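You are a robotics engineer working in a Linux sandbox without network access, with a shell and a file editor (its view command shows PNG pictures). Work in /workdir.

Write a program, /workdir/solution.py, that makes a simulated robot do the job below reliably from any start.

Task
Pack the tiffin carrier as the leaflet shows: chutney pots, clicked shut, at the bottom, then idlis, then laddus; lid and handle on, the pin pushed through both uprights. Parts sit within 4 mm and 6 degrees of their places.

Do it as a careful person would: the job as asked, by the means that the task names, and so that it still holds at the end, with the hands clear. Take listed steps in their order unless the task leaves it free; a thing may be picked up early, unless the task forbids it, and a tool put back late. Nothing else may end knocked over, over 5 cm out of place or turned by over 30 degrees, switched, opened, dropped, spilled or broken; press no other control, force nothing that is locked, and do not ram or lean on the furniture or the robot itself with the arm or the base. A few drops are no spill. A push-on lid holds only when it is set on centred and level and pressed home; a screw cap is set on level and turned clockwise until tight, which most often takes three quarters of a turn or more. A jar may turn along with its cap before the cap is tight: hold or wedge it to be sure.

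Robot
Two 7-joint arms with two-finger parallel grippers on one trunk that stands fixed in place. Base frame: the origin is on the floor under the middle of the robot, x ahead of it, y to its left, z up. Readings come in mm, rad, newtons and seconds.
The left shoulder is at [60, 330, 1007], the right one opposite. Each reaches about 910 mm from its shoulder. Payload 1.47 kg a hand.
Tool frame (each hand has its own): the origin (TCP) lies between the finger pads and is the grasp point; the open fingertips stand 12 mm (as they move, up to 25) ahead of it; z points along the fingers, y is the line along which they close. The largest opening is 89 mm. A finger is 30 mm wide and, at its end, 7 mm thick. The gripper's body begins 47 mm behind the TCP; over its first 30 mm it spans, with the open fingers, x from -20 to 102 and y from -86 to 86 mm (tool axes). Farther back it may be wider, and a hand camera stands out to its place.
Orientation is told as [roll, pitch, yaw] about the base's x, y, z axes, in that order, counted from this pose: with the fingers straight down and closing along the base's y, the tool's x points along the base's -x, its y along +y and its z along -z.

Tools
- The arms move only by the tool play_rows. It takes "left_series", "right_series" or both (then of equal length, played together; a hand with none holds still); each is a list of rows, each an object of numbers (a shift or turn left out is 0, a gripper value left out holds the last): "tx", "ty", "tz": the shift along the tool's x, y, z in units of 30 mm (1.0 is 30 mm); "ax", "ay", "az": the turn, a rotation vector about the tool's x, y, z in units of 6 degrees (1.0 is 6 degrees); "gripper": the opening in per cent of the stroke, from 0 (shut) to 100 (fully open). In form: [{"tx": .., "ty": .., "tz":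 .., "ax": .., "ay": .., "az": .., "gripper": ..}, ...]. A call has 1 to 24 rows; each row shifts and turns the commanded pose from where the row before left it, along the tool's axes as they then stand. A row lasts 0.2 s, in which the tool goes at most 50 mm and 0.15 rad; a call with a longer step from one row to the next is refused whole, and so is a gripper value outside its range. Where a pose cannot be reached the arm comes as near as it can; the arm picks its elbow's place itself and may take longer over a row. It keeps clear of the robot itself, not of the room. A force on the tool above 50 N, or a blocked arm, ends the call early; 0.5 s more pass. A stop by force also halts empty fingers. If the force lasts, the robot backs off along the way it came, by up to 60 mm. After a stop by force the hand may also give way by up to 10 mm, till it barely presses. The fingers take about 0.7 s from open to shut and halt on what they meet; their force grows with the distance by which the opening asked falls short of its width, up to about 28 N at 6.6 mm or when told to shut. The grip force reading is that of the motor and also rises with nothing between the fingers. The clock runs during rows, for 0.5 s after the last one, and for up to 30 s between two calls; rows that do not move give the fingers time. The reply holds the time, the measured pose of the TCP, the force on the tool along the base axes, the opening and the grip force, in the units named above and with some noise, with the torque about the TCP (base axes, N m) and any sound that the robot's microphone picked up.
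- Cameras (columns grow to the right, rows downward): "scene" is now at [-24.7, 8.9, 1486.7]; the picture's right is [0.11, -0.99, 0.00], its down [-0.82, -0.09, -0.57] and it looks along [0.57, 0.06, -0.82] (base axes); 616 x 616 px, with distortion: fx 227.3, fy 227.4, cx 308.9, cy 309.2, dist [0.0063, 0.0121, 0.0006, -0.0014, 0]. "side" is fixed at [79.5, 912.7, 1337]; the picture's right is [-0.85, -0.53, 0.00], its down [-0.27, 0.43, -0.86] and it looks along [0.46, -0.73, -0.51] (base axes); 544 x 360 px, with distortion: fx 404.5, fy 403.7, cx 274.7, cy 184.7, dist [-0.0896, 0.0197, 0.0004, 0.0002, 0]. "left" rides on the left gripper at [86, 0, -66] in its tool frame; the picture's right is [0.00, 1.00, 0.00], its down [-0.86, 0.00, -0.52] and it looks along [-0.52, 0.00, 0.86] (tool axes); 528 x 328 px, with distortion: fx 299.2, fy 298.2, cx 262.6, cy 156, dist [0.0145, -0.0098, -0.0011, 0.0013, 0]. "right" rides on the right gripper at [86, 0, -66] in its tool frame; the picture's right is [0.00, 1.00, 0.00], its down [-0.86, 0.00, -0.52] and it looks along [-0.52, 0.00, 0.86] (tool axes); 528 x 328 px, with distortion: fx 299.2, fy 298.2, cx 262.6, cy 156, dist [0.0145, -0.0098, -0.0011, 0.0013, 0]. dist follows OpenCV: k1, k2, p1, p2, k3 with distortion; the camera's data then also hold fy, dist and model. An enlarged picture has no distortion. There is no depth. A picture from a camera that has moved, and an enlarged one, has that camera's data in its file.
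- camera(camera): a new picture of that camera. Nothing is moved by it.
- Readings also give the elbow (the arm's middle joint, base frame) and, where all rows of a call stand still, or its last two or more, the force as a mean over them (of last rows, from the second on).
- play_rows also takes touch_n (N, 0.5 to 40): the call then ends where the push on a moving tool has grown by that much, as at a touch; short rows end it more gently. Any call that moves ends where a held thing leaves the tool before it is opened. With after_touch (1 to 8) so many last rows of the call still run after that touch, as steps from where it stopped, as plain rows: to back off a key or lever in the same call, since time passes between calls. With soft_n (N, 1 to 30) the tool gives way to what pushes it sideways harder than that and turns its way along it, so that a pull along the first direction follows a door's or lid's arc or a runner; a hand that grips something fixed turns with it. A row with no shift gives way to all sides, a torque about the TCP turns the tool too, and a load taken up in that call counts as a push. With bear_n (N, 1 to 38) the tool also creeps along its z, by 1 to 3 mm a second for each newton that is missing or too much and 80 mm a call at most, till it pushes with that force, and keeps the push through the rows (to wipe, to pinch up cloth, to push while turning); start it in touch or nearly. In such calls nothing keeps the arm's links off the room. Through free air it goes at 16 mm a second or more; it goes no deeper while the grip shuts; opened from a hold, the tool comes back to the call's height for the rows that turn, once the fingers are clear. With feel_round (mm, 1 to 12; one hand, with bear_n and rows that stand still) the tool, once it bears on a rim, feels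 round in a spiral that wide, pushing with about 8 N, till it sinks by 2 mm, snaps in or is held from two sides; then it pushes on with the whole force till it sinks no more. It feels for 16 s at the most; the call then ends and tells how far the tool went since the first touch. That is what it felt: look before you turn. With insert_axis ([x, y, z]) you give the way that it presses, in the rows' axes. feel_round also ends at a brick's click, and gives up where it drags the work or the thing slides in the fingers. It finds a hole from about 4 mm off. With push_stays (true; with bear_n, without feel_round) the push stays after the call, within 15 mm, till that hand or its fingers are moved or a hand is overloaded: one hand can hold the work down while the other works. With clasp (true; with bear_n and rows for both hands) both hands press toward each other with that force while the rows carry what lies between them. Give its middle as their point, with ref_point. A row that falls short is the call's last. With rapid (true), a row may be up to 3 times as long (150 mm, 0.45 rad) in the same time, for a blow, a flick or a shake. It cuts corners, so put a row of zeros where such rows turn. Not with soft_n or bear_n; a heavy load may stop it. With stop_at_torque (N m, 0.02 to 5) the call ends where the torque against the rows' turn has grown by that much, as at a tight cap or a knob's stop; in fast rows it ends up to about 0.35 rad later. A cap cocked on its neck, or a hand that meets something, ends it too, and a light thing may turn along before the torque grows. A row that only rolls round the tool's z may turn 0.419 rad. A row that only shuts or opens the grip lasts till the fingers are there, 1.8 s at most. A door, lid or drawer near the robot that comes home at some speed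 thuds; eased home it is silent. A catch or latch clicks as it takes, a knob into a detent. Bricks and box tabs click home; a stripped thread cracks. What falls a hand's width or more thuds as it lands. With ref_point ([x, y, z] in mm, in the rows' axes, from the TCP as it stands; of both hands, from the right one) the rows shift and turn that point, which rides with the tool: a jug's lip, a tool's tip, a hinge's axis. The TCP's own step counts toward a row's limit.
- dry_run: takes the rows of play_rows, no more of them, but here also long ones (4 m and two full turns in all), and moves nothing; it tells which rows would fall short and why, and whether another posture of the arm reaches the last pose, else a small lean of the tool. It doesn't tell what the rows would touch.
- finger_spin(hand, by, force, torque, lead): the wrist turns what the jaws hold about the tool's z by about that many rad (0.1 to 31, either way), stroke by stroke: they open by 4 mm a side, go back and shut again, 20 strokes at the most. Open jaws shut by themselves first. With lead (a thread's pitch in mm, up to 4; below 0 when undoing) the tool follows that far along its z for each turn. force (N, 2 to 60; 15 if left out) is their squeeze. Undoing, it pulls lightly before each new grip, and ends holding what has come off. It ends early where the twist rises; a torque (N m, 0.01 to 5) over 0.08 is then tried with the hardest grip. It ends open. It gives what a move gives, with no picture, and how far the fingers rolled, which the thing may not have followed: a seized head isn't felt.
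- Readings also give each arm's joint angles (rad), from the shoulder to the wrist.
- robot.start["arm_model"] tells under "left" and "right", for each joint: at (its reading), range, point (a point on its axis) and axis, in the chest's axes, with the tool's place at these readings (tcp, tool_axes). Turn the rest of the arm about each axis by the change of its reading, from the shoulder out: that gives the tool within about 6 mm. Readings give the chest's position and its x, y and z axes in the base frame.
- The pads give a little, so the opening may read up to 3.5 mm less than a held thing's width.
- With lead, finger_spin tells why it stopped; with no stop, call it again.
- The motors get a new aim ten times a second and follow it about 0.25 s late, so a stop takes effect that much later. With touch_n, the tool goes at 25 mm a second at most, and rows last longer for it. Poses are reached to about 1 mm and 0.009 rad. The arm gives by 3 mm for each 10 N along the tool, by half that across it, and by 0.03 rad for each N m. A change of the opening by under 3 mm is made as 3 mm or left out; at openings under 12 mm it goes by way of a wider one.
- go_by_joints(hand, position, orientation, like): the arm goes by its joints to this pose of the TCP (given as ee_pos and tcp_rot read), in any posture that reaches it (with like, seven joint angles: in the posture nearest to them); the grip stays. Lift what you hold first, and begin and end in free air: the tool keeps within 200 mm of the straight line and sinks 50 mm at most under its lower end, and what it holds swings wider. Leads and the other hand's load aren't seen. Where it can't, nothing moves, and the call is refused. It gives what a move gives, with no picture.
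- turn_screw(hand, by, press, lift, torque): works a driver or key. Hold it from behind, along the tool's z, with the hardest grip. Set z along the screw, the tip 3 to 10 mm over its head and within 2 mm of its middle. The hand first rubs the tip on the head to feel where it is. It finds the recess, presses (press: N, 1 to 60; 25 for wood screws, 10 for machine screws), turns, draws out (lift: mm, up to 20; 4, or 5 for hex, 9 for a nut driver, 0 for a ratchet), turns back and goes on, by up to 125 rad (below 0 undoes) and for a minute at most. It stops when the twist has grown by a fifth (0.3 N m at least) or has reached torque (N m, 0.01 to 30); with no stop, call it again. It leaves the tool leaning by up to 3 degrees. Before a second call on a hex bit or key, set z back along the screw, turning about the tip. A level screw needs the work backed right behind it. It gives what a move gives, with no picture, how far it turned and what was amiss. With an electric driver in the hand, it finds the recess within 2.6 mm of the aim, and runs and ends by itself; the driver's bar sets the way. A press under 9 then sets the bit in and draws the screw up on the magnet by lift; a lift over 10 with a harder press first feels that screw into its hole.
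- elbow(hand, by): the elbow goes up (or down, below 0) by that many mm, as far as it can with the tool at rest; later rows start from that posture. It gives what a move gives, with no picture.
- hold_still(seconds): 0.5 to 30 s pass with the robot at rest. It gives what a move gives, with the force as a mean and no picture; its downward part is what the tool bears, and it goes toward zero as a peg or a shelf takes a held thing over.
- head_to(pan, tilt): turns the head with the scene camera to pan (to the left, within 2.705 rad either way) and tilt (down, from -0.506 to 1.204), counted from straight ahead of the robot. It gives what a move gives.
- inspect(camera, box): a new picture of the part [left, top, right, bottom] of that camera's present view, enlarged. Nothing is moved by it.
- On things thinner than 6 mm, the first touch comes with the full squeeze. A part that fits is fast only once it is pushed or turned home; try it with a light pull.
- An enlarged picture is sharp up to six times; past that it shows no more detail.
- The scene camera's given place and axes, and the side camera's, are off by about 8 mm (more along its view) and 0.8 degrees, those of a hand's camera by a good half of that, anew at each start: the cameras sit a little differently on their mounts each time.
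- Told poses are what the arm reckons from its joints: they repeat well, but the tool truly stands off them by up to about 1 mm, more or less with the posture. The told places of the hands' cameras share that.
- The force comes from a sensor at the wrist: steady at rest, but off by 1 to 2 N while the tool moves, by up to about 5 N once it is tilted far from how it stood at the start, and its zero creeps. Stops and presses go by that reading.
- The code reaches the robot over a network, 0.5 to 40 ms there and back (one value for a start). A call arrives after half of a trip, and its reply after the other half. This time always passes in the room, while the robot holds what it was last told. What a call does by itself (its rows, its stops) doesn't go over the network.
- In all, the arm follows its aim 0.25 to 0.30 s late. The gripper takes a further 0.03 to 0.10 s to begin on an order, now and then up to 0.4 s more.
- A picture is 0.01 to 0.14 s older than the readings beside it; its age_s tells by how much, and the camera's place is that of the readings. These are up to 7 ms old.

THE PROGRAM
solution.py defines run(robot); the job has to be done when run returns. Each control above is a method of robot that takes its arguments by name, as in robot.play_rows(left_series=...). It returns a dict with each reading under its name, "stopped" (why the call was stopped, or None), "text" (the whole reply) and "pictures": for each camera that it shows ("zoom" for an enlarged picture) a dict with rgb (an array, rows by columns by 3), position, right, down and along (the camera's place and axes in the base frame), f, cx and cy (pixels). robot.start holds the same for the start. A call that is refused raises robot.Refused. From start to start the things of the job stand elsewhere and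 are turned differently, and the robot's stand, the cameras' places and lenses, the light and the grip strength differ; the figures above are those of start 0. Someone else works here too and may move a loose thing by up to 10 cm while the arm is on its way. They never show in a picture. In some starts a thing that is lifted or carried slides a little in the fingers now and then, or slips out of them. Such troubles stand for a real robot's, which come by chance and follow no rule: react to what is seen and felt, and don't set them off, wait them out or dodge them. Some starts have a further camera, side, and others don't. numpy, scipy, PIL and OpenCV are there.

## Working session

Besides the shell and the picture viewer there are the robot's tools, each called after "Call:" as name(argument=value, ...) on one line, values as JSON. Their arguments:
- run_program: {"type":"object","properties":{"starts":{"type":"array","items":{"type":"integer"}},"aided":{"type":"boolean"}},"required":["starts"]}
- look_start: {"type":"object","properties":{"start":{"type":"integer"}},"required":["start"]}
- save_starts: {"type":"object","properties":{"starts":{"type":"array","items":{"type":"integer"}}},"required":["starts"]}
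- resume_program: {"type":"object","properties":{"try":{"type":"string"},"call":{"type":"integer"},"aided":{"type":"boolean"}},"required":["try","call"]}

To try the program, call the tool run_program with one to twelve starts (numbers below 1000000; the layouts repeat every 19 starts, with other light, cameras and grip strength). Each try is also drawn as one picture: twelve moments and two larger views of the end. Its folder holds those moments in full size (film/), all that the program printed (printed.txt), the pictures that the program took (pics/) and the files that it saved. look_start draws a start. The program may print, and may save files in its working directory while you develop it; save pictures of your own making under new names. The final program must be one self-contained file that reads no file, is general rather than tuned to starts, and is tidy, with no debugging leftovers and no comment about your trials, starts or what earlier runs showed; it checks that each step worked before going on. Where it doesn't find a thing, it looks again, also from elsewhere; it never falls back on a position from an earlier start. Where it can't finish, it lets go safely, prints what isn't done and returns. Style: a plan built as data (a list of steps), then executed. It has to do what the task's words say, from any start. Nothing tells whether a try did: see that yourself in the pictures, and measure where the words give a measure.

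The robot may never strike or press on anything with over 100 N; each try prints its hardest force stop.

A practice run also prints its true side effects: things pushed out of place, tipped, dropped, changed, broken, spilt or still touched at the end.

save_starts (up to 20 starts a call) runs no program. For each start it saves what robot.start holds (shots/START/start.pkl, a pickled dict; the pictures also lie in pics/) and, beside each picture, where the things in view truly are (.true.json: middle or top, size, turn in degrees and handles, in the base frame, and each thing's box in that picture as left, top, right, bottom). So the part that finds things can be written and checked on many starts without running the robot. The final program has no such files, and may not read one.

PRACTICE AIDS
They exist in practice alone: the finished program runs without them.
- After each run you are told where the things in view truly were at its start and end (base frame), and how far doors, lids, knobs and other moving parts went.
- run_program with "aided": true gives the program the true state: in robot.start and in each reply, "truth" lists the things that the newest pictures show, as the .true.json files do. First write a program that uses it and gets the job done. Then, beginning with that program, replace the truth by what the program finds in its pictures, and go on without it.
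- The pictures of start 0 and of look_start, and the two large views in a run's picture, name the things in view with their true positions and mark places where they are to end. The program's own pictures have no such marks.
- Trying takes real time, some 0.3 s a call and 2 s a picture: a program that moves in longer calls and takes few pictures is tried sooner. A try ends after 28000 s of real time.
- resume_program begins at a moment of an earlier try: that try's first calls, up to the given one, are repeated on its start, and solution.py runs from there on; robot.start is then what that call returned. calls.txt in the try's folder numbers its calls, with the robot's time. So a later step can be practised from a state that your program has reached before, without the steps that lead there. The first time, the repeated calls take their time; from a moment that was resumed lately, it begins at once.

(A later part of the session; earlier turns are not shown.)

```bash
cd /workdir; sed -n 1,340p src/g_job.py
```

```text
# ---------------------------------------------------------------- the job

ATTEMPTS = 8
CROSS = np.array([[0, 0, 0], [1, 0, 0], [-1, 0, 0], [0, 1, 0], [0, -1, 0]])
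NUDGES = {"cap": 1.2 * CROSS, "tin": 1.6 * CROSS, "lid": 1.6 * CROSS, "handle": 1.4 * CROSS}    # tries round the aim
DOWN = {"pot": 3.0, "cap": 3.0, "tin": 2.1, "lid": 2.1, "handle": 9.0}      # a load that stops higher than this has caught on something
PIN_STANDOFF = 12.0                            # of its tip from the first upright, while it is lined up
PIN_PITCHES = (0.0, 0.0, -0.9, 0.9)            # tries with its tip a little higher and lower
CARRIER_TOP = block([-85, -60, 130], [180, 60, 190], 60)


@dataclass
class Load:
    """A thing in a hand."""
    arm: Arm
    thing: Thing
    inside: Pose                               # the thing in the tool frame
    droop: float = 0.0                         # how much lower it may hang by now

    @property
    def points(self):
        return self.inside(np.vstack(SOLIDS[self.thing.kind])[::5]) + [0, 0, self.droop]


class Job:
    """The robot at its table. The public methods are the actions of the plan."""

    def __init__(self, robot):
        readings = dict(robot.start)
        self.arms = [Arm(robot, readings, side) for side in ("left", "right")]
        self.eyes, self.world, self.load = Eyes(robot), None, None
        self.tries = collections.Counter()     # how often each step has been begun
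        self.poses = collections.defaultdict(list)                  # the tool poses at which each step has been tried
        self.placed = {}                       # for each step, the thing that was let go at its place
        self.done = set()
        self.lost_at = None                    # where a thing last slipped from the fingers

    # ---- moving about

    def _load_of(self, arm):
        return self.load.points if self.load and self.load.arm is arm else None

    def _fly(self, arm, goal, opening=None):
        """Goes up, across over everything, and down to a pose."""
        world = self.world
        here, there = (arm.within_reach(max(pose, cruising(world, pose, self._load_of(arm)), key=lambda p: p.p[2]))
                       for pose in (arm.aim, goal))
        arm.drive(arm.reachable_route(here))
        arm.roam(off_wall(world, arm, here), off_wall(world, arm, there), opening=opening)
        arm.roam(there, goal)

    def _park(self, arm):
        home = np.array([380.0, np.sign(arm.shoulder[1]) * 340.0, 1200.0])
        if np.linalg.norm(arm.pose.p - home) < 30.0:
            return
        if self.world is None and abs(arm.aim.p[1]) > 450.0:
            arm.swing_up(home[2] + 60.0)       # the hand may hang over the wall beside the table, or behind it
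        goal = tool_pose(home, 120.0 if arm.twist(arm.pose) < 0 else 240.0)
        if self.world:
            self._fly(arm, goal)
        else:
            arm.roam(goal)

    def _travel(self, arm, goal, opening=None):
        """Goes to a pose, with the other arm out of the way."""
        for other in self.arms:
            if other is not arm:
                self._park(other)
        if apart(arm.aim.p, goal.p) < 12.0 and arm.aim.angle_to(goal) < 8.0:
            arm.go(goal, opening=opening)
        else:
            self._fly(arm, goal, opening)

    def _hover(self, arm, tool, higher=0.0, opening=None):
        """Goes to the height of passage over a tool pose."""
        self._travel(arm, arm.within_reach(cruising(self.world, tool, self._load_of(arm)).raised(higher)), opening)

    def clear_hands(self, _step=None):
        for arm in self.arms[::-1]:
            self._park(arm)

    # ---- looking

    def look_at_table(self, step):
        """Calibrates the cameras and finds the things."""
        self.world = None
        self.eyes.mounting.clear()
        self.clear_hands()
        tiles = [self.eyes.by_head(strip) for strip in TABLE_STRIPS]
        self.eyes.learn_tint("scene", tiles)
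        front, right = table_top(tiles, TABLE_HEIGHT)[:, :2].min(0)
        self.arms[1].ledge = np.array([right, TABLE_HEIGHT + WALL_HEIGHT])
        middle = np.array([np.clip(front + 170.0, 430.0, 530.0) + 25.0 * ((self.tries[step] - 1) % 3), 60.0, TABLE_HEIGHT])
        views, heights = [], []
        for arm in self.arms:
            seen, height = self.eyes.calibrate(arm, middle + [0, np.sign(arm.shoulder[1]) * 235.0, 0])
            views, heights = views + seen[::2], heights + [height]
            self._park(arm)
        middle[2] = np.mean(heights)
        self.eyes.mounting["scene"] = calibrate_head(tiles, views, middle)
        self.world = World(table_top(tiles, middle[2]))
        self.world.take_in(tiles)
        self._look_around(*SIGNS)
        if not self.world.packed("frame"):
            raise Trouble("the frame was not found")

    def _look_around(self, *kinds):
        """Looks for missing things with the hand cameras, all over the table."""
        world = self.world
        front, right = world.top[:, :2].min(0)
        for x, y in ((330, 120), (330, 450), (130, 450), (130, 120), (130, -100), (130, right + 220), (330, right + 220), (330, -100)):
            if any(world.missing[kind] for kind in kinds):
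                for arm, pose in vantages(world, [self.arms[int(y < 0)]], [front + x, y, world.z], 380.0, leans=(20, 0))[:1]:
                    self._travel(arm, pose, STROKE)
                    world.take_in([self.eyes.by_hand(arm)])

    def _survey(self):
        """Finds the carrier and all loose things anew, from the head."""
        self.clear_hands()
        world, tiles = self.world, [self.eyes.by_head(strip) for strip in TABLE_STRIPS]
        frame, world.things = world.frame, world.loose("leaflet") + world.packed()
        if not world.measure_carrier(tiles, 9.0):
            if world.packed("tin"):
                world.measure_carrier(tiles, 110.0, 45.0)
            else:
                world.things.remove(frame)     # the bare frame is told from the lid and the tins by the scan
        world.take_in(tiles)
        if not world.packed():
            world.things.append(frame)
        self._face_frame()

    def _face_frame(self):
        """The frame looks the same from both ends; its x is taken to point to the side of the pin's knob."""
        frame = self.world.frame
        if not self.world.packed("pot") and abs(wrap(frame.pose.yaw - CARRIER_YAW)) > 90.0:
            frame.pose = frame.pose * standing([0, 0, 0], 180.0)

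    def _picture(self, arm, clouds, margin):
        """A hand camera's picture of these solids, with the hand's load left out."""
        view = self.eyes.by_hand(arm, surround(clouds, margin))
        if self._load_of(arm) is not None:
            view.hide([(view.tool * self.load.inside)(cloud) for cloud in SOLIDS[self.load.thing.kind]], 1.5)
        return view

    def _look_at_carrier(self, arm, reach=7.0, turn=4.0):
        """Measures the carrier from where the hand is. Returns the picture."""
        world = self.world
        clouds = [world.tier.pose(circle(TIN_OUTER, TIN_HEIGHT if world.tier.kind == "tin" else 4.0, 1.0))]
        if arm.pose.p[2] > world.skyline:
            clouds.append(world.frame.pose(block([-64, -8, 170], [64, 8, 180])))
        view = self._picture(arm, clouds, reach)
        if not world.measure_carrier([view], reach, turn):
            raise Trouble("the carrier is not where it was")
        return view

    def _overlook(self, step):
        """Measures the carrier from above, from another side at each try of the step. Returns the picture."""
        choice = vantages(self.world, self.arms, self.world.frame.pose.p + 120.0 * UP, 260.0)
        arm, pose = choice[2 * (self.tries[step] - 1) % max(len(choice), 1)]
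        self._travel(arm, pose, STROKE)
        return self._look_at_carrier(arm)

    def _find(self, arm, thing, reach=8.0, turn=6.0):
        """Measures a thing from where the hand is. Returns whether it was there."""
        return self.world.find(self._picture(arm, thing.solids, reach + 6.0), thing, reach, turn)

    def _measure_load(self):
        """Checks that the load is still held, and looks how a hard one sits in the fingers. Returns whether it slid."""
        load = self.load
        kind, grip = load.thing.kind, GRIPS[load.thing.kind]
        if not self._holding():
            raise Trouble(f"the {kind} slipped from the fingers")
        if kind in FOOD:
            return False
        view = self.eyes.by_hand(load.arm, surround([load.arm.pose(load.points)], 6.0))
        pivot = standing(view.tool([0, 0, tip_ahead(grip.width) - grip.tips]), tool_angles(view.tool)[0])
        pose, sureness = in_fingers(view, kind, view.tool * load.inside, pivot)
        if sureness < 0.22:
            raise Trouble(f"the {kind} is not in the fingers as it should be")
        before, load.inside = load.inside, view.tool.inverse() * pose
        return load.inside.p[2] - before.p[2] > 2.0 or load.inside.angle_to(before) > 3.0

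    # ---- taking and giving

    def _close(self, arm, kind):
        """Shuts the fingers on a thing: fully on a hard one, and on food till they just hold it."""
        width = GRIPS[kind].width
        if kind not in FOOD:
            arm.grip(0.0, wait=1)
            if abs(arm.width - width) > (2.0 if kind == "frame" else 3.5):
                raise Trouble(f"the fingers did not close on the {kind}")
            return
        asked = width - 2.0
        for _ in range(8):
            arm.grip(asked, wait=3)
            squeeze = self._steady_squeeze(arm)
            if squeeze > (0.6 if arm.width - asked > 0.8 else 1.05):       # jaws that fall short by a millimetre press hard
                return
            asked -= np.clip(1.0 - squeeze / 1.6, 0.35, 1.0)
            arm.grip(asked + 9.0)              # the fingers make no step as small as that
        raise Trouble(f"the fingers did not find the {kind}")

    @staticmethod
    def _steady_squeeze(arm):
        """The grip force, once two readings agree."""
        readings = []
        while len(readings) < 2 or (abs(readings[-1] - readings[-2]) > 0.6 and len(readings) < 5):
            arm.rest()
            readings.append(arm.squeeze)
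        return np.mean(readings[-2:])

    def _holding(self):
        arm, kind = self.load.arm, self.load.thing.kind
        if kind in FOOD:
            return arm.squeeze > 0.6 or self._steady_squeeze(arm) > 0.3
        return arm.squeeze > 0.5 and arm.width > GRIPS[kind].width - 4.0

    def _grasp(self, move, look=True):
        arm, thing = move.arm, move.thing
        self._travel(arm, (thing.pose * move.grasp).raised(LIFT), move.opening)
        if look and not self._find(arm, thing):
            raise Trouble(f"the {thing.kind} is not where it was")
        goal = thing.pose * move.grasp
        if arm.feel(goal, via=[goal.raised(LIFT - 8.0)]) > 2.5:
            raise Trouble(f"the fingers met something on their way to the {thing.kind}")
        self._close(arm, thing.kind)
        inside = arm.pose.inverse() * thing.pose
        inside.p[1] = move.grasp.inverse().p[1]                  # the fingers have centred it
        self.load, thing.packed = Load(arm, thing, inside), thing.packed and thing.kind in SMALL

    def _pick(self, move):
        self._grasp(move)
        move.arm.go(move.arm.aim.raised(LIFT), speed=120.0)
        if not self._holding():
            raise Trouble(f"the {move.thing.kind} slipped from the fingers")

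    def _let_go(self, height):
        """Lets go of the load, which rests at that height, and lifts the hand off."""
        load, self.load = self.load, None
        pose, load.thing.packed = load.arm.pose * load.inside, load.thing in self.placed.values()
        self.world.note(load.thing, standing([*pose.p[:2], height], pose.yaw))
        load.arm.grip(load.arm.width + GRIPS[load.thing.kind].release, wait=1)
        load.arm.go(load.arm.within_reach(load.arm.aim.raised(LIFT)), speed=120.0)

    def _set_down(self, place):
        """Sets the load down at a place where it can stand."""
        arm, soft = self.load.arm, self.load.thing.kind in FOOD
        goal = place * self.load.inside.inverse()
        self._travel(arm, goal.raised(LIFT))
        arm.feel(goal, 2.5 if soft else 4.0, beyond=0.0 if soft else 3.0)
        self._let_go(place.p[2])

    def empty_hands(self):
        """Lifts the hands out of where they are, and puts back what they hold."""
        for arm in self.arms:
            arm.aim = arm.pose
            if self.world and self.world.packed() and arm.aim.p[2] < self.world.skyline + 20.0:
                if self._load_of(arm) is None and arm.squeeze > 0.5:
                    arm.grip(arm.width + 6.0, wait=1)
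                arm.follow(arm.route(arm.within_reach(arm.aim.raised(30.0)), speed=80.0))
        if self.load and self._holding():
            self.load.droop = 10.0 if self.load.thing.kind in SMALL else 45.0
            self._set_down(self.load.thing.pose)
        elif self.load:
            self.lost_at = self.load.arm.pose(self.load.inside.p)
        self.load = None

    def recover(self):
        """Gets ready for another try."""
        self.empty_hands()
        if self.world and self.world.packed():
            self._survey()

    # ---- standing the carrier

    def _carry(self, goal):
        """Carries the frame, with what is in it, to a place on the table."""
        world = self.world
        if apart(goal.p, world.frame.pose.p) > 1.0 or abs(wrap(goal.yaw - world.frame.pose.yaw, 180)) > 8.0:
            for looked in (False, True):
                plan = plan_carry(world, self.arms, goal)
                if plan is None:
                    raise Trouble("no hand can carry the frame")
                arm, hold, way = plan
                self._hover(arm, way[0] * hold, 0.0 if looked else 30.0, GRIPS["frame"].room)
                self._look_at_carrier(arm)
            start = world.frame.pose * hold
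            if arm.feel(start, via=[start.raised(36.0)]) > 2.5:
                raise Trouble("the fingers met something on their way to the upright")
            self._close(arm, "frame")
            try:
                arm.drive(arm.route(start.raised(6.0), speed=20.0) + [(pose * hold).raised(6.0) for pose in way[1:]])
            finally:
                arm.feel(arm.aim.raised(start.p[2] - arm.aim.p[2] - 1.0), beyond=6.0)
                arm.grip(GRIPS["frame"].room, wait=1)
                moved = arm.pose * hold.inverse()
                world.move_carrier(world.frame, standing([*moved.p[:2], world.z], moved.yaw))
            self._hover(arm, arm.aim, 30.0)
            self._look_at_carrier(arm, 9.0, 8.0)
        self._face_frame()

    def stand_carrier(self, _step):
        """Stands the carrier where both hands can work on it."""
        self._carry(carrier_spot(self.world, self.arms))

    # ---- packing

    def _candidates(self, step):
        """The things that could serve for a step, the nearest first. One that was lost may lean on the carrier."""
        world = self.world
        if step in self.placed:
            return [self.placed[step]]
        if not world.loose(step.kind):
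            self._look_around(step.kind)
        if not world.loose(step.kind):
            if self.lost_at is not None and apart(self.lost_at, world.frame.pose.p) < 150.0 and not world.packed("lid"):
                self._carry(carrier_spot(world, self.arms, self.lost_at))
            raise Trouble(f"no {step.kind} was found")
        return sorted(world.loose(step.kind), key=lambda thing: apart(thing.pose.p, world.seat(step).p))

    def _choose(self, step, arms):
        """The easiest way for one of these arms to do a step; a thing that is out of reach is fetched first."""
        world, things, seat = self.world, self._candidates(step), self.world.seat(step)
        for thing in things:
            if move := plan_move(world, arms, thing, seat, self.poses[step]):
                self.poses[step] += [thing.pose * move.grasp, seat * move.spin * move.grasp]
                return move
        for place in free_spots(world, self.arms, things[0])[:12:3] if step not in self.placed else ():
            fetch = plan_move(world, self.arms, things[0], place)
            if fetch and plan_move(world, arms, Thing(step.kind, place * fetch.spin), seat):
                self._pick(fetch)
                self._set_down(place * fetch.spin)
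                if move := plan_move(world, arms, things[0], seat):
                    return move
        if not world.packed("lid"):
            self.stand_carrier(step)
        raise Trouble(f"no hand can bring the {step.kind} to its place")

    def _aim(self, step, move):
        """The tool's pose that puts the load in its place."""
```

```bash
cd /workdir; sed -n 341,680p src/g_job.py; cat dev/harness.py | head -120
```

```text
        seat = self.world.seat(step)
        if step.kind == "cap" and not (pot := self.world.pot_at(seat)).shut:
            seat = Pose([*self.world.room_for_cap(pot), seat.p[2]], seat.R)
        return seat * move.spin * self.load.inside.inverse()

    def _sight(self, step, move):
        """Measures the load and its place from where the hand is."""
        arm, world = move.arm, self.world
        if self._measure_load() and step.kind in (*SMALL, "handle") and self.tries[step] < 4:
            raise Trouble(f"the {step.kind} slid in the fingers")
        self._look_at_carrier(arm)
        if step.kind == "cap" and arm.pose.p[2] < world.skyline and not (pot := world.pot_at(world.seat(step))).shut:
            self._find(arm, pot, 3.0, 0.0)
        if clearance(self._aim(step, move), hand_boxes(round(arm.width)), np.vstack(world.frame.solids)) < -1.0:
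            raise Trouble(f"the {step.kind} has turned in the fingers too far for the hand to pass the uprights")

    def _lower(self, step, move):
        """Lowers the load into its place, trying a little aside where it rests too high. Returns whether it is down."""
        arm, seat, via = move.arm, self._aim(step, move), []
        if step.kind in SMALL:
            inward, clear = self.world.inward(step.kind, self.world.seat(step)), SOLIDS[step.kind][0][:, 2].max() + 3.0
            arm.settle(seat.raised(LIFT - 5.0).shifted(inward))
            via = [seat.raised(clear + 4.0).shifted(inward), seat.raised(clear)]
        if step.kind in FOOD:                  # it may hang a little lower in the light grip
            return arm.feel(seat.raised(0.5), 2.5, via=via) < 6.5
        for nudge in NUDGES.get(step.kind, CROSS[:1]):
            goal = seat.shifted(turned(tool_angles(seat)[0]) @ nudge)
            if not via:
                arm.settle(goal.raised(arm.aim.p[2] - goal.p[2]))
            short, via = arm.feel(goal, beyond=6.0, via=via), []
            if short < DOWN[step.kind] or (step.kind in SMALL and short > 9.0):
                return short < DOWN[step.kind]
            arm.go(arm.aim.raised(6.0), speed=60.0)
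        return False

    def _release(self, step):
        """Lets go of the load at the step's place."""
        self.placed[step] = self.load.thing
        self._let_go(self.world.seat(step).p[2])

    def _click_on(self, step):
        """Presses the held cap home on its pot. If it does not click in the grip, the shut fingers press on its top."""
        arm, cap = self.load.arm, self.load.thing
        arm.press(20.0)
        self._release(step)
        if arm.snapped:
            return
        yaw, lean, _ = tool_angles(arm.aim)
        tool = tool_pose(cap.pose([0, 0, CAP_HEIGHT]), yaw, lean) * Pose([np.clip(2.0 * lean, -10, 10), 0, -tip_ahead(0.0)])
        self._travel(arm, tool.raised(LIFT), 0.0)
        if -5.0 < arm.feel(tool, beyond=6.0) < 3.5:
            arm.press(28.0)
        arm.go(arm.aim.raised(LIFT), speed=120.0)

    def _forget(self, step):
        """Notes that a step's thing is not in the carrier after all."""
        thing = self.placed.pop(step)
        self.world.things = [other for other in self.world.things if other is not thing]

    def _bring(self, step):
        """Takes a thing to the step's place; a cap is clicked shut there."""
        world, move = self.world, self._choose(step, self.arms)
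        arm = move.arm
        if step.kind not in SMALL:
            self._hover(arm, world.seat(step) * move.spin * move.grasp, 25.0, 60.0)
            self._look_at_carrier(arm)
        self._pick(move)
        arm.snapped = False
        for _ in range(2):
            self._hover(arm, self._aim(step, move))
            self._sight(step, move)
            if step.kind in SMALL:
                self._travel(arm, self._aim(step, move).raised(LIFT))
                self._sight(step, move)
            if self._lower(step, move):
                break
        else:
            raise Trouble(f"the {step.kind} does not go down into its place")
        if step.kind == "cap" and not (pot := world.pot_at(world.seat(step))).shut:
            try:
                self._click_on(step)
            finally:
                pot.shut = arm.snapped
        else:
            self._release(step)

    def _near_seat(self, step):
        """Whether a step's thing is near enough to its place; later tries may use up more of the 4 mm."""
        pose, seat = self.placed[step].pose, self.world.seat(step)
        askew = 0.0 if step.kind in ROUND else abs(wrap(pose.yaw - seat.yaw, 180))
        return apart(pose.p, seat.p) < min(2.75 + 0.25 * self.tries[step], 3.9) and askew < 5.0

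    def _in_place(self, step):
        """Looks whether the step's thing sits in its place. Its neighbours' steps are undone where they do not."""
        world, thing, view = self.world, self.placed[step], self._overlook(step)
        for other, neighbour in self.placed.items():
            if other is not step and neighbour in world.contents and world.find(view, neighbour, needed=0.45):
                if not self._near_seat(other):
                    self.done.discard(other)
        if thing is world.tier:
            if step.kind == "tin":
                world.measure_lugs(view)
        elif not (world.find(view, thing) or step.kind in SMALL and world.find(view, thing, reach=None)):
            if step.kind in SMALL or not thing.packed:
                self._forget(step)
            return False
        thing.checked = self._near_seat(step) and (step.kind != "cap" or world.pot_at(world.seat(step)).shut)
        return thing.checked

    def pack(self, step):
        """Sees to it that a thing sits in its place in the carrier."""
        world = self.world
        if step.kind in SMALL and step not in self.placed and self.tries[step] > 1 and world.missing[step.kind]:
            self.placed[step] = Thing(step.kind, world.seat(step), packed=True)        # it may have fallen into the tin
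            world.things.append(self.placed[step])
        if step in self.placed and self._in_place(step):
            return
        if step.kind in SMALL or step not in self.placed or self.tries[step] > 2:      # a large part first gets another look
            self._bring(step)
            if self._in_place(step):
                return
        raise Trouble(f"the {step.kind} is not seen to sit in its place")

    # ---- the pin

    def _watch(self, from_above):
        """A picture of the carrier's top, from the left hand or else from the head; the carrier is measured in it."""
        world, (watcher, holder) = self.world, self.arms
        hand = [holder.pose(block(*corners, 8.0)) for corners in hand_boxes(round(holder.width))]
        frame, top = world.frame.pose, world.frame.pose(CARRIER_TOP)
        if from_above:
            target = frame([40, 0, HOLE_HEIGHT])
            choice = [pose for _, pose in vantages(world, [watcher], target, 300.0, range(60, 241, 20), (30, 15))
                      if clearance(pose, hand_boxes(STROKE), np.vstack(hand)) > 15.0]
            if not choice:
                raise Trouble("the left hand finds no place to watch the pin from")
            self._fly(watcher, min(choice, key=lambda pose: apart(pose(LENS.p), target) // 40.0), STROKE)
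            view = self.eyes.by_hand(watcher, top)
        self._park(watcher)
        view = (view if from_above else self.eyes.by_head(top)).without(hand)
        if not world.measure_carrier([view], 8.0):
            raise Trouble("the carrier is not where it was")
        return view

    def _measure_pin(self):
        """Checks from the side that the pin has not tipped in the fingers, and measures from above how it lies in them."""
        load, view = self.load, self._watch(from_above=False)
        if not self._holding():
            raise Trouble("the pin slipped from the fingers")
        tool, pin = load.arm.pose, load.arm.pose * load.inside
        pins = [Pose(tool.p, pin.R @ turned(pitch=pitch) @ pin.R.T) * pin.shifted(-tool.p) for pitch in np.arange(-12, 12.1, 0.75)]
        level, tipped = (fit([view], shaft_outline, pose, (0, 0, 3, 0, 1, 0))
                         for pose in (pin, search(view, shaft_outline, pins, square(6.0, 1.5, [UP]))))
        if tipped[0].angle_to(pin) > 3.0 and tipped[1] > level[1] + 0.15:
            load.inside = tool.inverse() * tipped[0]
            raise Trouble("the pin has tipped in the fingers")
        view = self._watch(from_above=True)
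        pin = search(view, shaft_outline, spun(pin, 3.0, 0.5), square(3.0, 0.75, [pin.R[:, 1]]), 0.75)
        pin, support, _ = fit([view], pin_outline, pin, (0.3, 2, 0, 0, 0, 2), 1.5)
        if support < 0.25:
            raise Trouble("the pin is not seen clearly")
        load.inside = tool.inverse() * pin

    def _examine(self, pin):
        """Measures a pin that may have left its rest, from beside it and from above."""
        def steepness(choice):
            _, y, z = (pin.pose.inverse() * choice[1])(LENS.p)
            return np.degrees(np.arctan2(z, abs(y)))

        views = []
        for slope in (45.0, 90.0):
            choice = vantages(self.world, self.arms, pin.pose([60, 0, 0]), 420.0, leans=(-15, 0, 15))
            arm, pose = min(choice, key=lambda entry: abs(steepness(entry) - slope) // 8.0)
            self._travel(arm, pose, STROKE)
            views.append(self._picture(arm, pin.solids, 20.0))
        pin.pose = lying_pin(*views, pin.pose)

    @staticmethod
    def _thread(arm, start, goal, depths, free):
        """Slides the pin gently by these depths, giving way where a hole presses on it. Returns whether it arrived."""
        length, along = np.linalg.norm(goal.p - start.p), unit(goal.p - start.p)
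        way, stops = [start.toward(goal, depth / length) for depth in [*depths[depths < length], length]], [-np.inf] * 2
        for _ in range(8):
            if not arm.follow([pose for pose in way if (pose.p - arm.pose.p) @ along > 0.5], touch_n=2.5):
                return True
            force = arm.rest() - free
            aside = force - (force @ along) * along
            stops.append(arm.pose.p @ along)
            if -force @ along > 2.0 + 0.5 * np.linalg.norm(aside) or stops[-1] < stops[-3] + 2.0:
                break
            way = [pose.shifted(0.5 * aside) for pose in way]
            arm.go(arm.aim.shifted(0.5 * aside), speed=30.0)
        return False

    def _push_through(self, arm, start, goal):
        """Pushes the pin to its goal, or draws it back if it meets something. Returns whether it is in the uprights."""
        free, depths = arm.rest(), np.arange(0, 2 * PIN_TIP, 1.5)
        near_hole = np.abs(depths[:, None] - PIN_STANDOFF - [0.0, 2 * UPRIGHT]).min(1) < 7.0
        with contextlib.suppress(*FAULTS):
            if self._thread(arm, start, goal, depths[near_hole | (depths % 4.5 == 0)], free):
                self._watch(from_above=False)
                return True
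        back = unit(start.p - goal.p)
        return not self._thread(arm, arm.aim, arm.aim.shifted(back * (0.1 + (start.p - arm.aim.p) @ back)), depths[::3], free)

    def _insert(self, step):
        """Takes the pin with the right hand and pushes it through, under the eye of the left."""
        def tool(offset):
            return self.world.seat(step) * offset * self.load.inside.inverse()

        arm, drawn = self.arms[1], Pose([step.spot.p[0] - PIN_TIP - UPRIGHT - PIN_STANDOFF, 0, 0])
        if self.tries[step] > 1:
            self._examine(self._candidates(step)[0])
        self._pick(self._choose(step, [arm]))
        self._hover(arm, tool(drawn), 25.0)
        self._watch(from_above=False)
        self._travel(arm, tool(drawn))
        for pitch in PIN_PITCHES:
            self._measure_pin()
            start = tool(drawn * Pose([0, 0, 0], turned(pitch=pitch)))
            lined_up = np.linalg.norm(start.p - arm.pose.p) < 5.0 and start.angle_to(arm.pose) < 3.0
            arm.settle(start)
            if lined_up and self._push_through(arm, start, tool(Pose([0, 0, 0]))):
                return self._release(step)
        raise Trouble("the pin does not go through the uprights")

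    def _slide_pin(self, step):
        """Takes the pin that is in the uprights by its knob again, and slides it to its place."""
        arm, seat = self.arms[1], self.world.seat(step)
        move = self._choose(step, [arm])
        way = seat.R[:, 0] * ((seat.p - move.thing.pose.p) @ seat.R[:, 0])
        self._grasp(move, look=False)
        try:
            arm.feel(arm.aim.shifted(way), 3.0)
        finally:
            self._release(step)

    def _pin_in_place(self, step):
        """Looks how deep the pin sits in the uprights. If it is not seen there, it is taken to have fallen out."""
        self._park(self.arms[1])
        view = self._watch(from_above=True).without(solids_of(self.world.packed("handle"))[1:2])
        seat, pin = self.world.seat(step), self.placed[step]
        pose = seat * Pose(seat.inverse()(pin.pose.p) * [1, 0, 0])
        pose = search(view, pin_outline, [pose], square(20.0, 1.5, [seat.R[:, 0]]))
        pin.pose, support, _ = fit([view], pin_outline, pose, (5, 1, 0, 0, 0, 0.5))
        if support < 0.3:
            self._forget(step)
            raise Trouble("the pin is not seen in the uprights")
        return self._near_seat(step)

    def lock(self, step):
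        """Sees to it that the pin is through both uprights."""
        if step not in self.placed:
            self._insert(step)
        if self._pin_in_place(step):
            return
        self._slide_pin(step)
        if not self._pin_in_place(step):
            raise Trouble("the pin is not seen to sit in its place")


# ---------------------------------------------------------------- the plan

@dataclass(frozen=True, eq=False)
class Step:
    name: str
    action: object
    kind: str = None
    spot: Pose = None                          # the thing's place in the frame


def tin(level):
    return Step(f"put tin {level + 1} in the frame", Job.pack, "tin", Pose([0, 0, FRAME_FLOOR + level * TIN_PITCH]))


def three(verb, kind, level, radius, over_floor=0.0):
    height = FRAME_FLOOR + level * TIN_PITCH + TIN_FLOOR + over_floor
    return [Step(f"{verb} {kind} {number}", Job.pack, kind, standing(radius * heading(azimuth) + height * UP, azimuth))
            for number, azimuth in enumerate((90, 210, 330), 1)]


PLAN = [
    Step("look at the table", Job.look_at_table),
    Step("stand the frame within reach", Job.stand_carrier),
    tin(0),
    *three("pack", "pot", 0, 29.6),
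    *three("click on", "cap", 0, 29.6, POT_HEIGHT - 5.0),
    Step("stand the carrier within reach of the tray", Job.stand_carrier),
    tin(1),
    *three("pack", "idli", 1, 29.3),
    tin(2),
    *three("pack", "laddu", 2, 24.0),
    Step("put the lid on", Job.pack, "lid", Pose([0, 0, 135.0])),
    Step("put the handle on", Job.pack, "handle", Pose([0, 0, 154.0])),
    Step("push the pin through", Job.lock, "pin", standing([82.2, 0, HOLE_HEIGHT], 180.0)),
    Step("clear the hands", Job.clear_hands),
]


def attempt(job, step, after_trouble):
    """Tries a step once. Returns whether it is done."""
    job.tries[step] += 1
    try:
        if after_trouble:
            job.recover()
        step.action(job, step)
    except FAULTS as fault:
        print(f"{step.name}: {fault}")
        return False
    job.done.add(step)
    return True


def carry_out(job, plan):
    """Works on the first step that is not done, till none is left or one has failed too often. Returns those left."""
    well = True
    while (left := [step for step in plan if step not in job.done]) and job.tries[left[0]] < ATTEMPTS:
        well = attempt(job, left[0], after_trouble=not well)
    return left


def run(robot):
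    job = Job(robot)
    left = carry_out(job, PLAN)
    if not left:
        print("The carrier is packed.")
        return
    for action in (job.empty_hands, job.clear_hands):
        with contextlib.suppress(*FAULTS):
            action()
    print("Not done:", "; ".join(step.name for step in left))

# ======== development only ========
import re,pickle,time,sys,os,traceback
np.set_printoptions(precision=1,suppress=True,linewidth=200)
LOG=open('log.txt','w'); VIEWS=[]; STATE={}; KIN=[]
def log(*a): print(*a,file=LOG,flush=True)
def dump(name,v):
    pickle.dump(dict(rgb=v.rgb.astype(np.uint8),C=v.camera.p,R=v.camera.R,tC=v.told.p,tR=v.told.R,f=v.f,c=v.centre,tool=(v.tool.p,v.tool.R) if v.tool is not None else None,opening=v.opening,table=v.table,clear=v.clear,fits=getattr(v,'fits',{}),world=getattr(v,'world',None),truth=getattr(v,'truth',None),args=getattr(v,'args',None)),open(name+'.pkl','wb'))
def snap(job): return [(t.kind,t.pose.p.copy(),t.pose.R.copy(),t.packed) for t in job.world.things] if job.world else None
def flush():
    os.makedirs('v',exist_ok=True)
    for v in VIEWS: dump('v/%03d'%v.n,v)
    del VIEWS[:]; pickle.dump(dict(calls=KIN,start={k:v for k,v in STATE['job'].eyes.robot.start.items() if k!='pictures'}),open('kin.pkl','wb'))
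class Spy:
    def __init__(s,r): s.r=r; s.start=r.start; s.Refused=r.Refused; s.n=0; s.truth=None; s.t=0
    def __getattr__(s,name):
        def f(**k):
            s.n+=1; r=getattr(s.r,name)(**k); s.t=r.get('t',s.t)
            if 'truth' in r: s.truth=r['truth']
            t=[l[:75] for l in r['text'].split('\n') if not l.startswith(('left_','right_','chest','head','t:','left joints','right joints','hardest press','stops so far'))]
            t=[re.sub(r'\((left|right) hand\): |the force on the tool changed by as much.*','',l) for l in t]
            h='left' if 'left_series' in k or k.get('hand')=='left' else 'right' if 'right_series' in k or k.get('hand')=='right' else None
            o={a:b for a,b in k.items() if 'series' not in a}
            if h: KIN.append(dict(n=s.n,name=name,h=h,rows=k.get(h+'_series'),q=r[h+'_joint angles'],elbow=r[h+'_elbow'],p=r[h+'_ee_pos'],rot=r[h+'_tcp_rot'],stopped=r['stopped']))
            if h: log(s.n,name[:4],h[0],len(k.get(h+'_series',[])),o or '','t',r['t'],np.array(r[h+'_ee_pos']),np.degrees(r[h+'_tcp_rot'])[::-1],'F',np.array(r[h+'_force']),'w',r[h+'_width'],r[h+'_gripper_force'],'E%d,%d,%d'%tuple(r[h+'_elbow']),t or '')
            elif name=='hold_still': log(s.n,'hold',r['left_force'],r['left_gripper_force'],r['right_force'],r['right_gripper_force'],t or '')
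            elif name!='inspect': log(s.n,name,o)
            return r
        return f
_take=Eyes.take
def take(s,camera,box=None,**k):
    v=_take(s,camera,box,**k); v.n=s.robot.n; v.fits={}; v.truth=s.robot.truth; v.world=snap(STATE['job']); VIEWS.append(v); log(v.n,'PIC',camera); return v
Eyes.take=take
_bh=Eyes.by_hand
def bh(s,arm,*a,**k):
    v=_bh(s,arm,*a,**k); log(v.n,'PIC aim',v.tool.p-arm.aim.p); return v
Eyes.by_hand=bh
_fit=fit
def versus(p,name):
    T=STATE['job'].eyes.robot.truth
    if not T: return ''
    T=T['things'] if isinstance(T,dict) else T; q=p([74.5,0,0]) if name[:3] in('pin','sha') else p.p
    t=min(T,key=lambda t:np.linalg.norm(np.array([*t['centre'][:2],t['foot_top_z'][0]])-q)); e=q-[*t['centre'][:2],t['foot_top_z'][0]]
    return f"ERR {t['name'].split()[-1]} {e} {wrap(p.yaw-t['yaw'],180):.0f} tilt {t['tilt']}" if np.linalg.norm(e)<25 else ''
def fit(views,outline,pose,freedom,reach=2.5,leeway=0.6,pivot=None):
    p,su,sh=_fit(views,outline,pose,freedom,reach,leeway,pivot); name=getattr(outline,'__name__',None) or outline.func.__name__
    if not {'scan','in_fingers'}&{f.name for f in traceback.extract_stack(limit=6)}:
        log('    fit',name[:-8] or name,p.p,'yaw %.1f tilt %.1f'%(p.yaw,p.tilt),'d',p.p-pose.p,'sup %.2f share %.2f'%(su,sh),versus(p,name))
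        for v in views:
            if hasattr(v,'fits'): v.fits[name,sys._getframe(1).f_code.co_name]=p(outline(p.inverse()(v.camera.p))[:,:3])
    return p,su,sh
_if=in_fingers
def in_fingers(view,kind,pose,pivot):
    p,su=_if(view,kind,pose,pivot); view.fits[kind+'_held','']=p(OUTLINES[kind](p.inverse()(view.camera.p))[:,:3])
    view.args=dict(kind=kind,pose=(pose.p,pose.R),pivot=(pivot.p,pivot.R),out=(p.p,p.R))
    log('    held',kind,'moved',pivot.R.T@(p.p-pose.p),'turn',np.degrees(pivot.R.T@Rotation.from_matrix(p.R@pose.R.T).as_rotvec()),'sure %.2f'%su,versus(p,kind),'WAS',versus(pose,kind)[4:]); return p,su
_ck=Job._near_seat
def ck(s,step):
    r=_ck(s,step); thing=s.placed[step]
    T=s.eyes.robot.truth; w=s.world; seat=w.seat(step)
    msg=['  CHECK' if step is STATE['step'] else '  check',step.name,'seen',seat.inverse()(thing.pose.p)]
    if T:
        T=T['things'] if isinstance(T,dict) else T; F=[t for t in T if 'frame' in t['name']]; q=thing.pose([74.5,0,0]) if step.kind=='pin' else thing.pose.p
        at=lambda t:np.array([*t['centre'][:2],t['foot_top_z'][0]]); t=min(T,key=lambda t:np.linalg.norm(at(t)-q))
        if F:
            f=standing(at(F[0]),w.frame.pose.yaw+wrap(F[0]['yaw']-w.frame.pose.yaw,180)); msg+=['TRUE',(f*step.spot).inverse()(at(t)),'yaw %.1f'%wrap(t['yaw']-f.yaw,180),'tilt',t['tilt']]
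    log(*msg,'' if r else 'FAR'); return r
Job._near_seat=ck
_feel=Arm.feel
def feel(s,*a,**k):
    r=_feel(s,*a,**k); log('    short %.1f'%r); return r
Arm.feel=feel
_pm=plan_move
def plan_move(world,arms,thing,place,failed=()):
    t=time.process_time(); m=_pm(world,arms,thing,place,failed)
    log('  plan',thing.kind,thing.pose.p,m and (m.arm.side,tool_angles(thing.pose*m.grasp),tool_angles(place*m.spin*m.grasp),round(m.cost,1)),round(time.process_time()-t,1),'s'); return m
Plan=plan_move
_co=attempt
def attempt(job,step,after_trouble):
    STATE['job']=job; STATE['step']=step; r=job.eyes.robot; k=ALL.index(step); log('=====',k,step.name,'try',job.tries[step],'call',r.n,'t',r.t,'cpu',round(time.process_time()))
    if job.world and not job.tries[step]: pickle.dump(dict(things=snap(job),shut=[t.shut for t in job.world.things],placed={ALL.index(a):job.world.things.index(b) for a,b in job.placed.items()},top=job.world.top,mounting={k:(m.p,m.R) for k,m in job.eyes.mounting.items()},tint=job.eyes.tint,head=(job.eyes.head.p,job.eyes.head.R),lenses={k:{a:(np.zeros(np.shape(b),bool) if a=='rgb' else b) for a,b in l.items()} for k,l in job.eyes.lenses.items()},call=r.n,arms=[(a.shoulder,a.sense) for a in job.arms]),open('state%02d.pkl'%k,'wb'))
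    try: return _co(job,step,after_trouble)
    finally: flush()
_hv=Job._hover
def hv(s,arm,*a,**k):
    d=s.load and DROP.pop(s.load.thing.kind,None)
    if d is not None and d!='over': arm.go(arm.within_reach(arm.aim.raised(d))); log('DROP'); arm.grip(arm.width+25,wait=3); arm.grip(0,wait=3); raise Trouble('dropped on purpose')
    _hv(s,arm,*a,**k)
    if d=='over': log('DROP'); arm.grip(arm.width+25,wait=3); arm.grip(0,wait=3); raise Trouble('dropped on purpose')
Job._hover=lambda s,arm,*a,**k: hv(s,arm,*a,**k) if s.load and s.load.thing.kind in DROP else _hv(s,arm,*a,**k)
ALL=list(PLAN); FAULTS=(Trouble,)
_ti=Trouble.__init__
def ti(s,*a): _ti(s,*a); log('!!! TROUBLE',*a)
Trouble.__init__=ti
_run=run
def run(robot):
    robot=Spy(robot)
    if not RESUME:
        if STOP: del PLAN[STOP:]
        return _run(robot)
    job=Job(robot); d=pickle.load(open(RESUME,'rb')); k=int(RESUME[-6:-4])
    job.world=World(d['top']); job.world.things=[Thing(a,Pose(p,R),b) for a,p,R,b in d['things']]
    job.eyes.mounting={c:Pose(*m) for c,m in d['mounting'].items()}; job.eyes.tint=d['tint']; job.eyes.head=Pose(*d['head']); job.eyes.lenses=d['lenses']
    for t,b in zip(job.world.things,d.get('shut') or [t.kind=='pot' and k>8 for t in job.world.things]): t.shut=b
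    for t in job.world.things: t.checked=t.packed
    job.arms[1].ledge=np.array([d['top'][:,1].min(),TABLE_HEIGHT+WALL_HEIGHT])
    job.placed={ALL[a]:job.world.things[b] for a,b in d.get('placed',{}).items()}; job.done=set(ALL[:k])
    if 'lost' in DROP: job.lost_at=np.array(DROP['lost'],float); job.tries[ALL[k]]=1; STATE['job']=job; job.recover()
    print([s.name for s in carry_out(job,PLAN[:STOP or None])])
```

```bash
cd /workdir; cat /tmp/d2.py | head -40; python3 /tmp/d2.py 2>&1 | tail -70 | cut -c1-170; cat dev/off.py | head -40; cat /tmp/f1.py
```

```text
import glob,re,pickle,os,numpy as np
np.set_printoptions(precision=0,suppress=True)
runs=sorted(r for r in glob.glob('/workdir/runs/0[45]*') if os.path.exists(r+'/log.txt'))
def vec(s): return np.array(s.split(),float)
for r in runs:
    L=open(r+'/log.txt').read().split('\n')
    if any(l.startswith('DROP') for l in L): continue
    step=''
    for i,l in enumerate(L):
        if l.startswith('====='): step=l[6:].split(' try')[0]
        if 'TROUBLE' in l and ('slipped' in l or 'left the tool' in l):
            prev=[x for x in L[max(0,i-12):i] if re.match(r'\d+ play',x)]
            if len(prev)<2: continue
            call=int(prev[-1].split()[0]); kind=[k for k in ('tin','pot','cap','idli','laddu','lid','handle','pin') if ' '+k in step][0]
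            P=[re.search(r't [\d.]+ \[([^\]]*)\] \[([^\]]*)\]',x) for x in prev[-2:]]
            a,b=vec(P[0].group(1)),vec(P[1].group(1))
            best=None
            for v in [v for v in sorted(glob.glob(r+'/v/*.pkl')) if call<int(v[-7:-4])<call+8]:
                T=pickle.load(open(v,'rb'))['truth']
                if not T: continue
                T=T['things'] if isinstance(T,dict) else T
                c=[(np.linalg.norm(np.array(t['centre'][:2])-b[:2]),t['centre'],t['tilt']) for t in T if t['name'].endswith(kind)]
                if c and (best is None or min(c)[0]<best[0]): best=min(c)
            print(r[-12:].strip('/s'),kind,a,b,'lean',vec(P[1].group(2))[1:],'->',best and (round(best[0]),best[1],best[2]))
040_start41 idli [519. 125. 962.] [519. 125. 876.] lean [-0.  0.] -> (258, [627.0, -109.0, 755.0], 0)
040_start41 laddu [480. 104. 966.] [479. 104. 924.] lean [-8. -0.] -> None
040_start47 pot [522.  54. 832.] [522.  55. 970.] lean [0. 0.] -> (94, [511.0, 148.0, 755.0], 0)
040_start50 handle [ 508. -365.  800.] [ 508. -366.  855.] lean [0. 0.] -> (4, [508.0, -362.0, 769.0], 0)
040_start51 pot [575. 280. 776.] [574. 280. 832.] lean [-8.  0.] -> (53, [551.0, 232.0, 755.0], 0)
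041_start52 tin [593. 639. 982.] [586. 276. 982.] lean [ 0. -0.] -> (110, [544.0, 377.0, 764.0], 0)
041_start52 tin [599. 390. 843.] [599. 390. 968.] lean [-0.  0.] -> (57, [543.0, 380.0, 764.0], 0)
042_start55 lid [500.  -6. 968.] [586.  36. 968.] lean [-0. -0.] -> (249, [363.0, -75.0, 749.0], 0)
042_start55 lid [363. -75. 968.] [585.  37. 968.] lean [-0. -0.] -> (250, [361.0, -73.0, 749.0], 0)
042_start58 handle [ 567. -284.  855.] [ 567. -283.  982.] lean [0. 0.] -> (2, [566.0, -281.0, 769.0], 0)
042_start61 laddu [ 641. -194.  967.] [549.  67. 966.] lean [-8.  0.] -> (45, [587.0, 42.0, 854.0], 0)
042_start62 pot [500. 115. 777.] [499. 115. 832.] lean [0. 0.] -> (60, [439.0, 116.0, 755.0], 0)
042_start63 cap [377.  57. 819.] [377.  57. 958.] lean [0. 0.] -> None
042_start63 lid [368. -85. 969.] [486.  -6. 969.] lean [-0.  0.] -> (9, [494.0, -9.0, 795.0], 68)
050_start58 pot [605. 314. 831.] [605. 314. 970.] lean [-12.   0.] -> (232, [615.0, 82.0, 763.0], 0)
050_start63 handle [ 693. -311.  856.] [ 693. -311.  964.] lean [ 0. -0.] -> (14, [699.0, -298.0, 769.0], 0)
050_start72 tin [605. 199. 983.] [606. 199. 857.] lean [0. 0.] -> (69, [585.0, 133.0, 801.0], 71)
050_start72 pot [529.  43. 972.] [530.  43. 842.] lean [ 0. -0.] -> (3, [530.0, 40.0, 763.0], 0)
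050_start72 idli [ 586. -238.  774.] [ 586. -238.  830.] lean [-12.   0.] -> None
052_start100 handle [ 445. -286.  995.] [ 448. -157.  993.] lean [-0. -0.] -> (27, [436.0, -181.0, 769.0], 0)
052_start94 tin [430. 434. 983.] [564. 142. 982.] lean [-0.  0.] -> (85, [543.0, 60.0, 768.0], 0)
052_start94 handle [ 394. -285.  855.] [ 393. -285.  976.] lean [0. 0.] -> (24, [369.0, -281.0, 752.0], 97)
052_start98 pot [341. 184. 779.] [340. 184. 834.] lean [0. 0.] -> (5, [336.0, 180.0, 755.0], 0)
052_start98 pot [430. 306. 832.] [429. 306. 918.] lean [-8.  0.] -> (7, [423.0, 309.0, 755.0], 0)
053_start101 idli [ 578. -168.  774.] [ 578. -169.  829.] lean [-12.  -0.] -> None
053_start101 handle [ 693. -310.  855.] [ 693. -311.  990.] lean [0. 0.] -> (11, [697.0, -301.0, 769.0], 0)
053_start104 cap [493. 272. 767.] [494. 271. 822.] lean [-12.   0.] -> None
053_start108 tin [729. 582. 982.] [623. 366. 982.] lean [10. -0.] -> (51, [673.0, 373.0, 764.0], 0)
053_start94 pot [446. 202. 832.] [446. 202. 970.] lean [-8.  0.] -> (119, [427.0, 320.0, 755.0], 0)
054_start115 pot [603. 314. 777.] [604. 315. 833.] lean [-8.  0.] -> (46, [609.0, 360.0, 762.0], 90)
054_start119 tin [638. 282. 788.] [638. 283. 843.] lean [0. 0.] -> (56, [586.0, 261.0, 764.0], 0)
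054_start119 handle [ 442. -287.  855.] [ 442. -288.  994.] lean [-0. -0.] -> (69, [509.0, -301.0, 752.0], 97)
054_start120 tin [600. 278. 842.] [600. 277. 922.] lean [0. 0.] -> (57, [579.0, 224.0, 764.0], 0)
054_start123 pot [556. 163. 970.] [604.  60. 970.] lean [-8.  0.] -> (49, [648.0, 38.0, 763.0], 0)
054_start124 cap [448. 165. 958.] [548.  77. 958.] lean [-8.  0.] -> None
054_start124 cap [592.  -1. 960.] [593.  -0. 855.] lean [-12.   0.] -> None
import sys,pickle,glob,json; sys.path.insert(0,'/workdir')
exec(''.join(open(f).read() for f in sorted(glob.glob('/workdir/src/*.py')))+open('/workdir/dev/dbg.py').read())
def load(f):
    d=pickle.load(open(f if f.endswith('.pkl') else f+'.pkl','rb')); R=d['tR']
    v=View(dict(rgb=d['rgb'],position=d['tC'],right=R[:,0],down=R[:,1],along=R[:,2],f=d['f'],cx=d['c'][0],cy=d['c'][1])); v.camera=Pose(d['C'],d['R'])
    if d['tool'] is not None: v.tool=Pose(*d['tool']); v.opening=d['opening']
    v.table=d.get('table')
    if d.get('clear') is not None: v.clear=d['clear']
    return v
def startview(i,c):
    p=pickle.load(open(f'/workdir/shots/{i}/start.pkl','rb'))['pictures'][c]
    K=np.array([[p['f'],0,p['cx']],[0,p['fy'],p['cy']],[0,0,1]]); K2=K.copy(); K2[1,1]=p['f']
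    return View(dict(p,rgb=cv2.undistort(p['rgb'],K,p['dist'],None,K2)))
def draw(v,lines,k=2,gain=1.0,col=(0,255,255)):
    im=cv2.resize(np.clip(v.rgb[:,:,::-1]*gain,0,255).astype(np.uint8),None,fx=k,fy=k,interpolation=cv2.INTER_CUBIC)
    for P in lines:
        for q in (v.pixels(np.atleast_2d(P))+.5)*k-.5:
            if abs(q).max()<1e4: cv2.circle(im,tuple(int(a) for a in (q*16).round()),10,col,-1,cv2.LINE_AA,4)
    return im
def sheet(ims,cols,out='/tmp/a.png'):
    H=max(i.shape[0] for i in ims);W=max(i.shape[1] for i in ims); M=np.zeros((-(-len(ims)//cols)*H,cols*W,3),np.uint8)
    for k,i in enumerate(ims): M[k//cols*H:k//cols*H+i.shape[0],k%cols*W:k%cols*W+i.shape[1]]=i if i.ndim==3 else i[...,None]
    cv2.imwrite(out,M)
def label(im,t):
    im=np.ascontiguousarray(im); cv2.putText(im,str(t),(3,14),0,0.5,(0,255,255),1); return im
def gradn(v,P,Tn,sig=0.8):
    if not hasattr(v,'_g'):
        L=cv2.GaussianBlur(np.log(v.rgb+10),(0,0),sig); v._g=(cv2.Sobel(L,-1,1,0)/8,cv2.Sobel(L,-1,0,1)/8)
    a=v.pixels(P); t=v.pixels(P+Tn)-a; t/=np.linalg.norm(t,axis=-1,keepdims=True); a=a.astype(np.float32)
    gx,gy=(cv2.remap(g,a[...,0],a[...,1],cv2.INTER_LINEAR) for g in v._g)
    return np.sqrt(((gx*t[...,1:]-gy*t[...,:1])**2).mean(-1))
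def rzmap(vs,c,rs,zs):
    th=np.radians(np.arange(0,360,3)); out=np.zeros((len(zs),len(rs)))
    for i,z in enumerate(zs):
        P=np.stack([c[0]+np.outer(rs,np.cos(th)),c[1]+np.outer(rs,np.sin(th)),np.full((len(rs),len(th)),z)],-1); T=np.stack([-np.sin(th),np.cos(th),0*th],-1)*.1
        out[i]=sum(np.tanh(gradn(v,P,T)/.05).mean(1) for v in vs)/len(vs)
    return out
def plane(v,O,ax,ay,w,h,k,gain=1.5,step=5):
    O,ax,ay=map(np.array,(O,ax,ay)); U,V=np.meshgrid(np.arange(w[0],w[1],1/k),np.arange(h[0],h[1],1/k))
    uv=v.pixels(O+U[...,None]*ax+V[...,None]*ay).astype(np.float32)
exec(open('/workdir/dev/off.py').read())
cases={'053_start94':(115,[550,341,755]),'054_start115':(0,[609,360,762]),'054_start119':(0,[509,-301,752]),'052_start94':(0,None)}
ims=[]
for run,(n0,c) in cases.items():
    got=[]
    for f in sorted(glob.glob(f'/workdir/runs/{run}/v/*.pkl'))[::-1][:90]:
        d=pickle.load(open(f,'rb')); T=d['truth']
        if not T: continue
        T=T['things'] if isinstance(T,dict) else T
        t=[t for t in T if t['tilt']>30 and 'pin' not in t['name']]
        if not t: continue
        c=np.array(t[0]['centre'],float); v=load(f)
        px=v.pixels(c)
        if not (20<px[0]<v.rgb.shape[1]-20 and 20<px[1]<v.rgb.shape[0]-20): continue
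        got.append((v.grain(c),f,v,c,t[0]))
    got.sort(key=lambda g:g[0])
    hand=[g for g in got if g[2].tool is not None]; head=[g for g in got if g[2].tool is None]
    print(run,got[0][4],[(g[1][-7:-4],round(g[0],2)) for g in hand[:1]+hand[len(hand)//2:][:1]+hand[-1:]+head[:1]])
    for g,f,v,c,t in hand[:1]+hand[len(hand)//2:][:1]+hand[-1:]+head[:1]:
        r=(95 if 'handle' in t['name'] else 50)/g; px=v.pixels(c)
        U,V=np.meshgrid(np.linspace(-r,r,260),np.linspace(-r,r,260))
        im=cv2.remap(v.rgb,np.float32(px[0]+U),np.float32(px[1]+V),cv2.INTER_CUBIC)[:,:,::-1]
        ims.append(label(np.clip(im*min(2.5,200/np.percentile(v.rgb,97)),0,255).astype(np.uint8),run[-3:]+' '+f[-7:-4]))
sheet(ims,4)
```

```bash
cd /workdir; python3 /tmp/f1.py; for r in 053_start94 054_start115 054_start119 052_start94 054_start124; do echo $r; grep -n -E "=====|TROUBLE" runs/$r/log.txt | grep -B1 -A2 -m1 -E "slipped|left the tool" | cut -c1-140; done
```

```text
053_start94 {'name': 'green chutney pot', 'centre': [550.0, 341.0, 755.0], 'size': [44.0, 44.0, 30.0], 'yaw': 33.0, 'tilt': 180, 'foot_top_z': [740.0, 770.0]} [('134', np.float64(0.94)), ('317', np.float64(1.23)), ('211', np.float64(1.33)), ('195', np.float64(1.05))]
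054_start115 {'name': 'green chutney pot', 'centre': [609.0, 360.0, 762.0], 'size': [44.0, 44.0, 30.0], 'yaw': -17.0, 'tilt': 90, 'foot_top_z': [734.0, 791.0]} [('371', np.float64(0.23)), ('332', np.float64(1.16)), ('197', np.float64(1.34)), ('225', np.float64(1.08))]
054_start119 {'name': 'tiffin handle', 'centre': [509.0, -301.0, 752.0], 'size': [138.0, 30.0, 59.0], 'yaw': -85.0, 'tilt': 97, 'foot_top_z': [733.0, 770.0]} [('791', np.float64(0.51)), ('817', np.float64(1.28)), ('711', np.float64(1.34)), ('589', np.float64(1.05))]
052_start94 {'name': 'tiffin handle', 'centre': [369.0, -281.0, 752.0], 'size': [138.0, 30.0, 59.0], 'yaw': 80.0, 'tilt': 97, 'foot_top_z': [733.0, 770.0]} [('801', np.float64(0.45)), ('729', np.float64(1.1)), ('691', np.float64(1.38)), ('673', np.float64(0.95))]
053_start94
178:===== 4 pack pot 2 try 0 call 106 t 169.8 cpu 21
192:!!! TROUBLE the left hand was stopped on its way: stopped in row 6 (left hand): the held thing left the tool; the commanded pose is now 
193:===== 4 pack pot 2 try 1 call 114 t 185.5 cpu 24
269:===== 5 pack pot 3 try 0 call 147 t 236.6 cpu 34
054_start115
258:===== 5 pack pot 3 try 0 call 143 t 224.3 cpu 28
271:!!! TROUBLE the pot slipped from the fingers
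272:===== 5 pack pot 3 try 1 call 150 t 239.1 cpu 31
335:!!! TROUBLE no pot was found
054_start119
103:===== 2 put tin 1 in the frame try 0 call 68 t 106.6 cpu 20
125:!!! TROUBLE the tin slipped from the fingers
126:===== 2 put tin 1 in the frame try 1 call 79 t 126.7 cpu 21
186:===== 3 pack pot 1 try 0 call 111 t 188.1 cpu 29
052_start94
576:===== 10 put tin 2 in the frame try 0 call 303 t 466.0 cpu 61
599:!!! TROUBLE the left hand was stopped on its way: stopped in row 10 (left hand): the held thing left the tool; the commanded pose is now
600:===== 10 put tin 2 in the frame try 1 call 315 t 487.1 cpu 62
656:===== 11 pack idli 1 try 0 call 343 t 534.0 cpu 68
054_start124
387:===== 7 click on cap 2 try 0 call 205 t 312.3 cpu 33
402:!!! TROUBLE the left hand was stopped on its way: stopped in row 6 (left hand): the held thing left the tool; the commanded pose is now 
403:===== 7 click on cap 2 try 1 call 214 t 329.8 cpu 35
484:===== 8 click on cap 3 try 0 call 257 t 397.8 cpu 46
```

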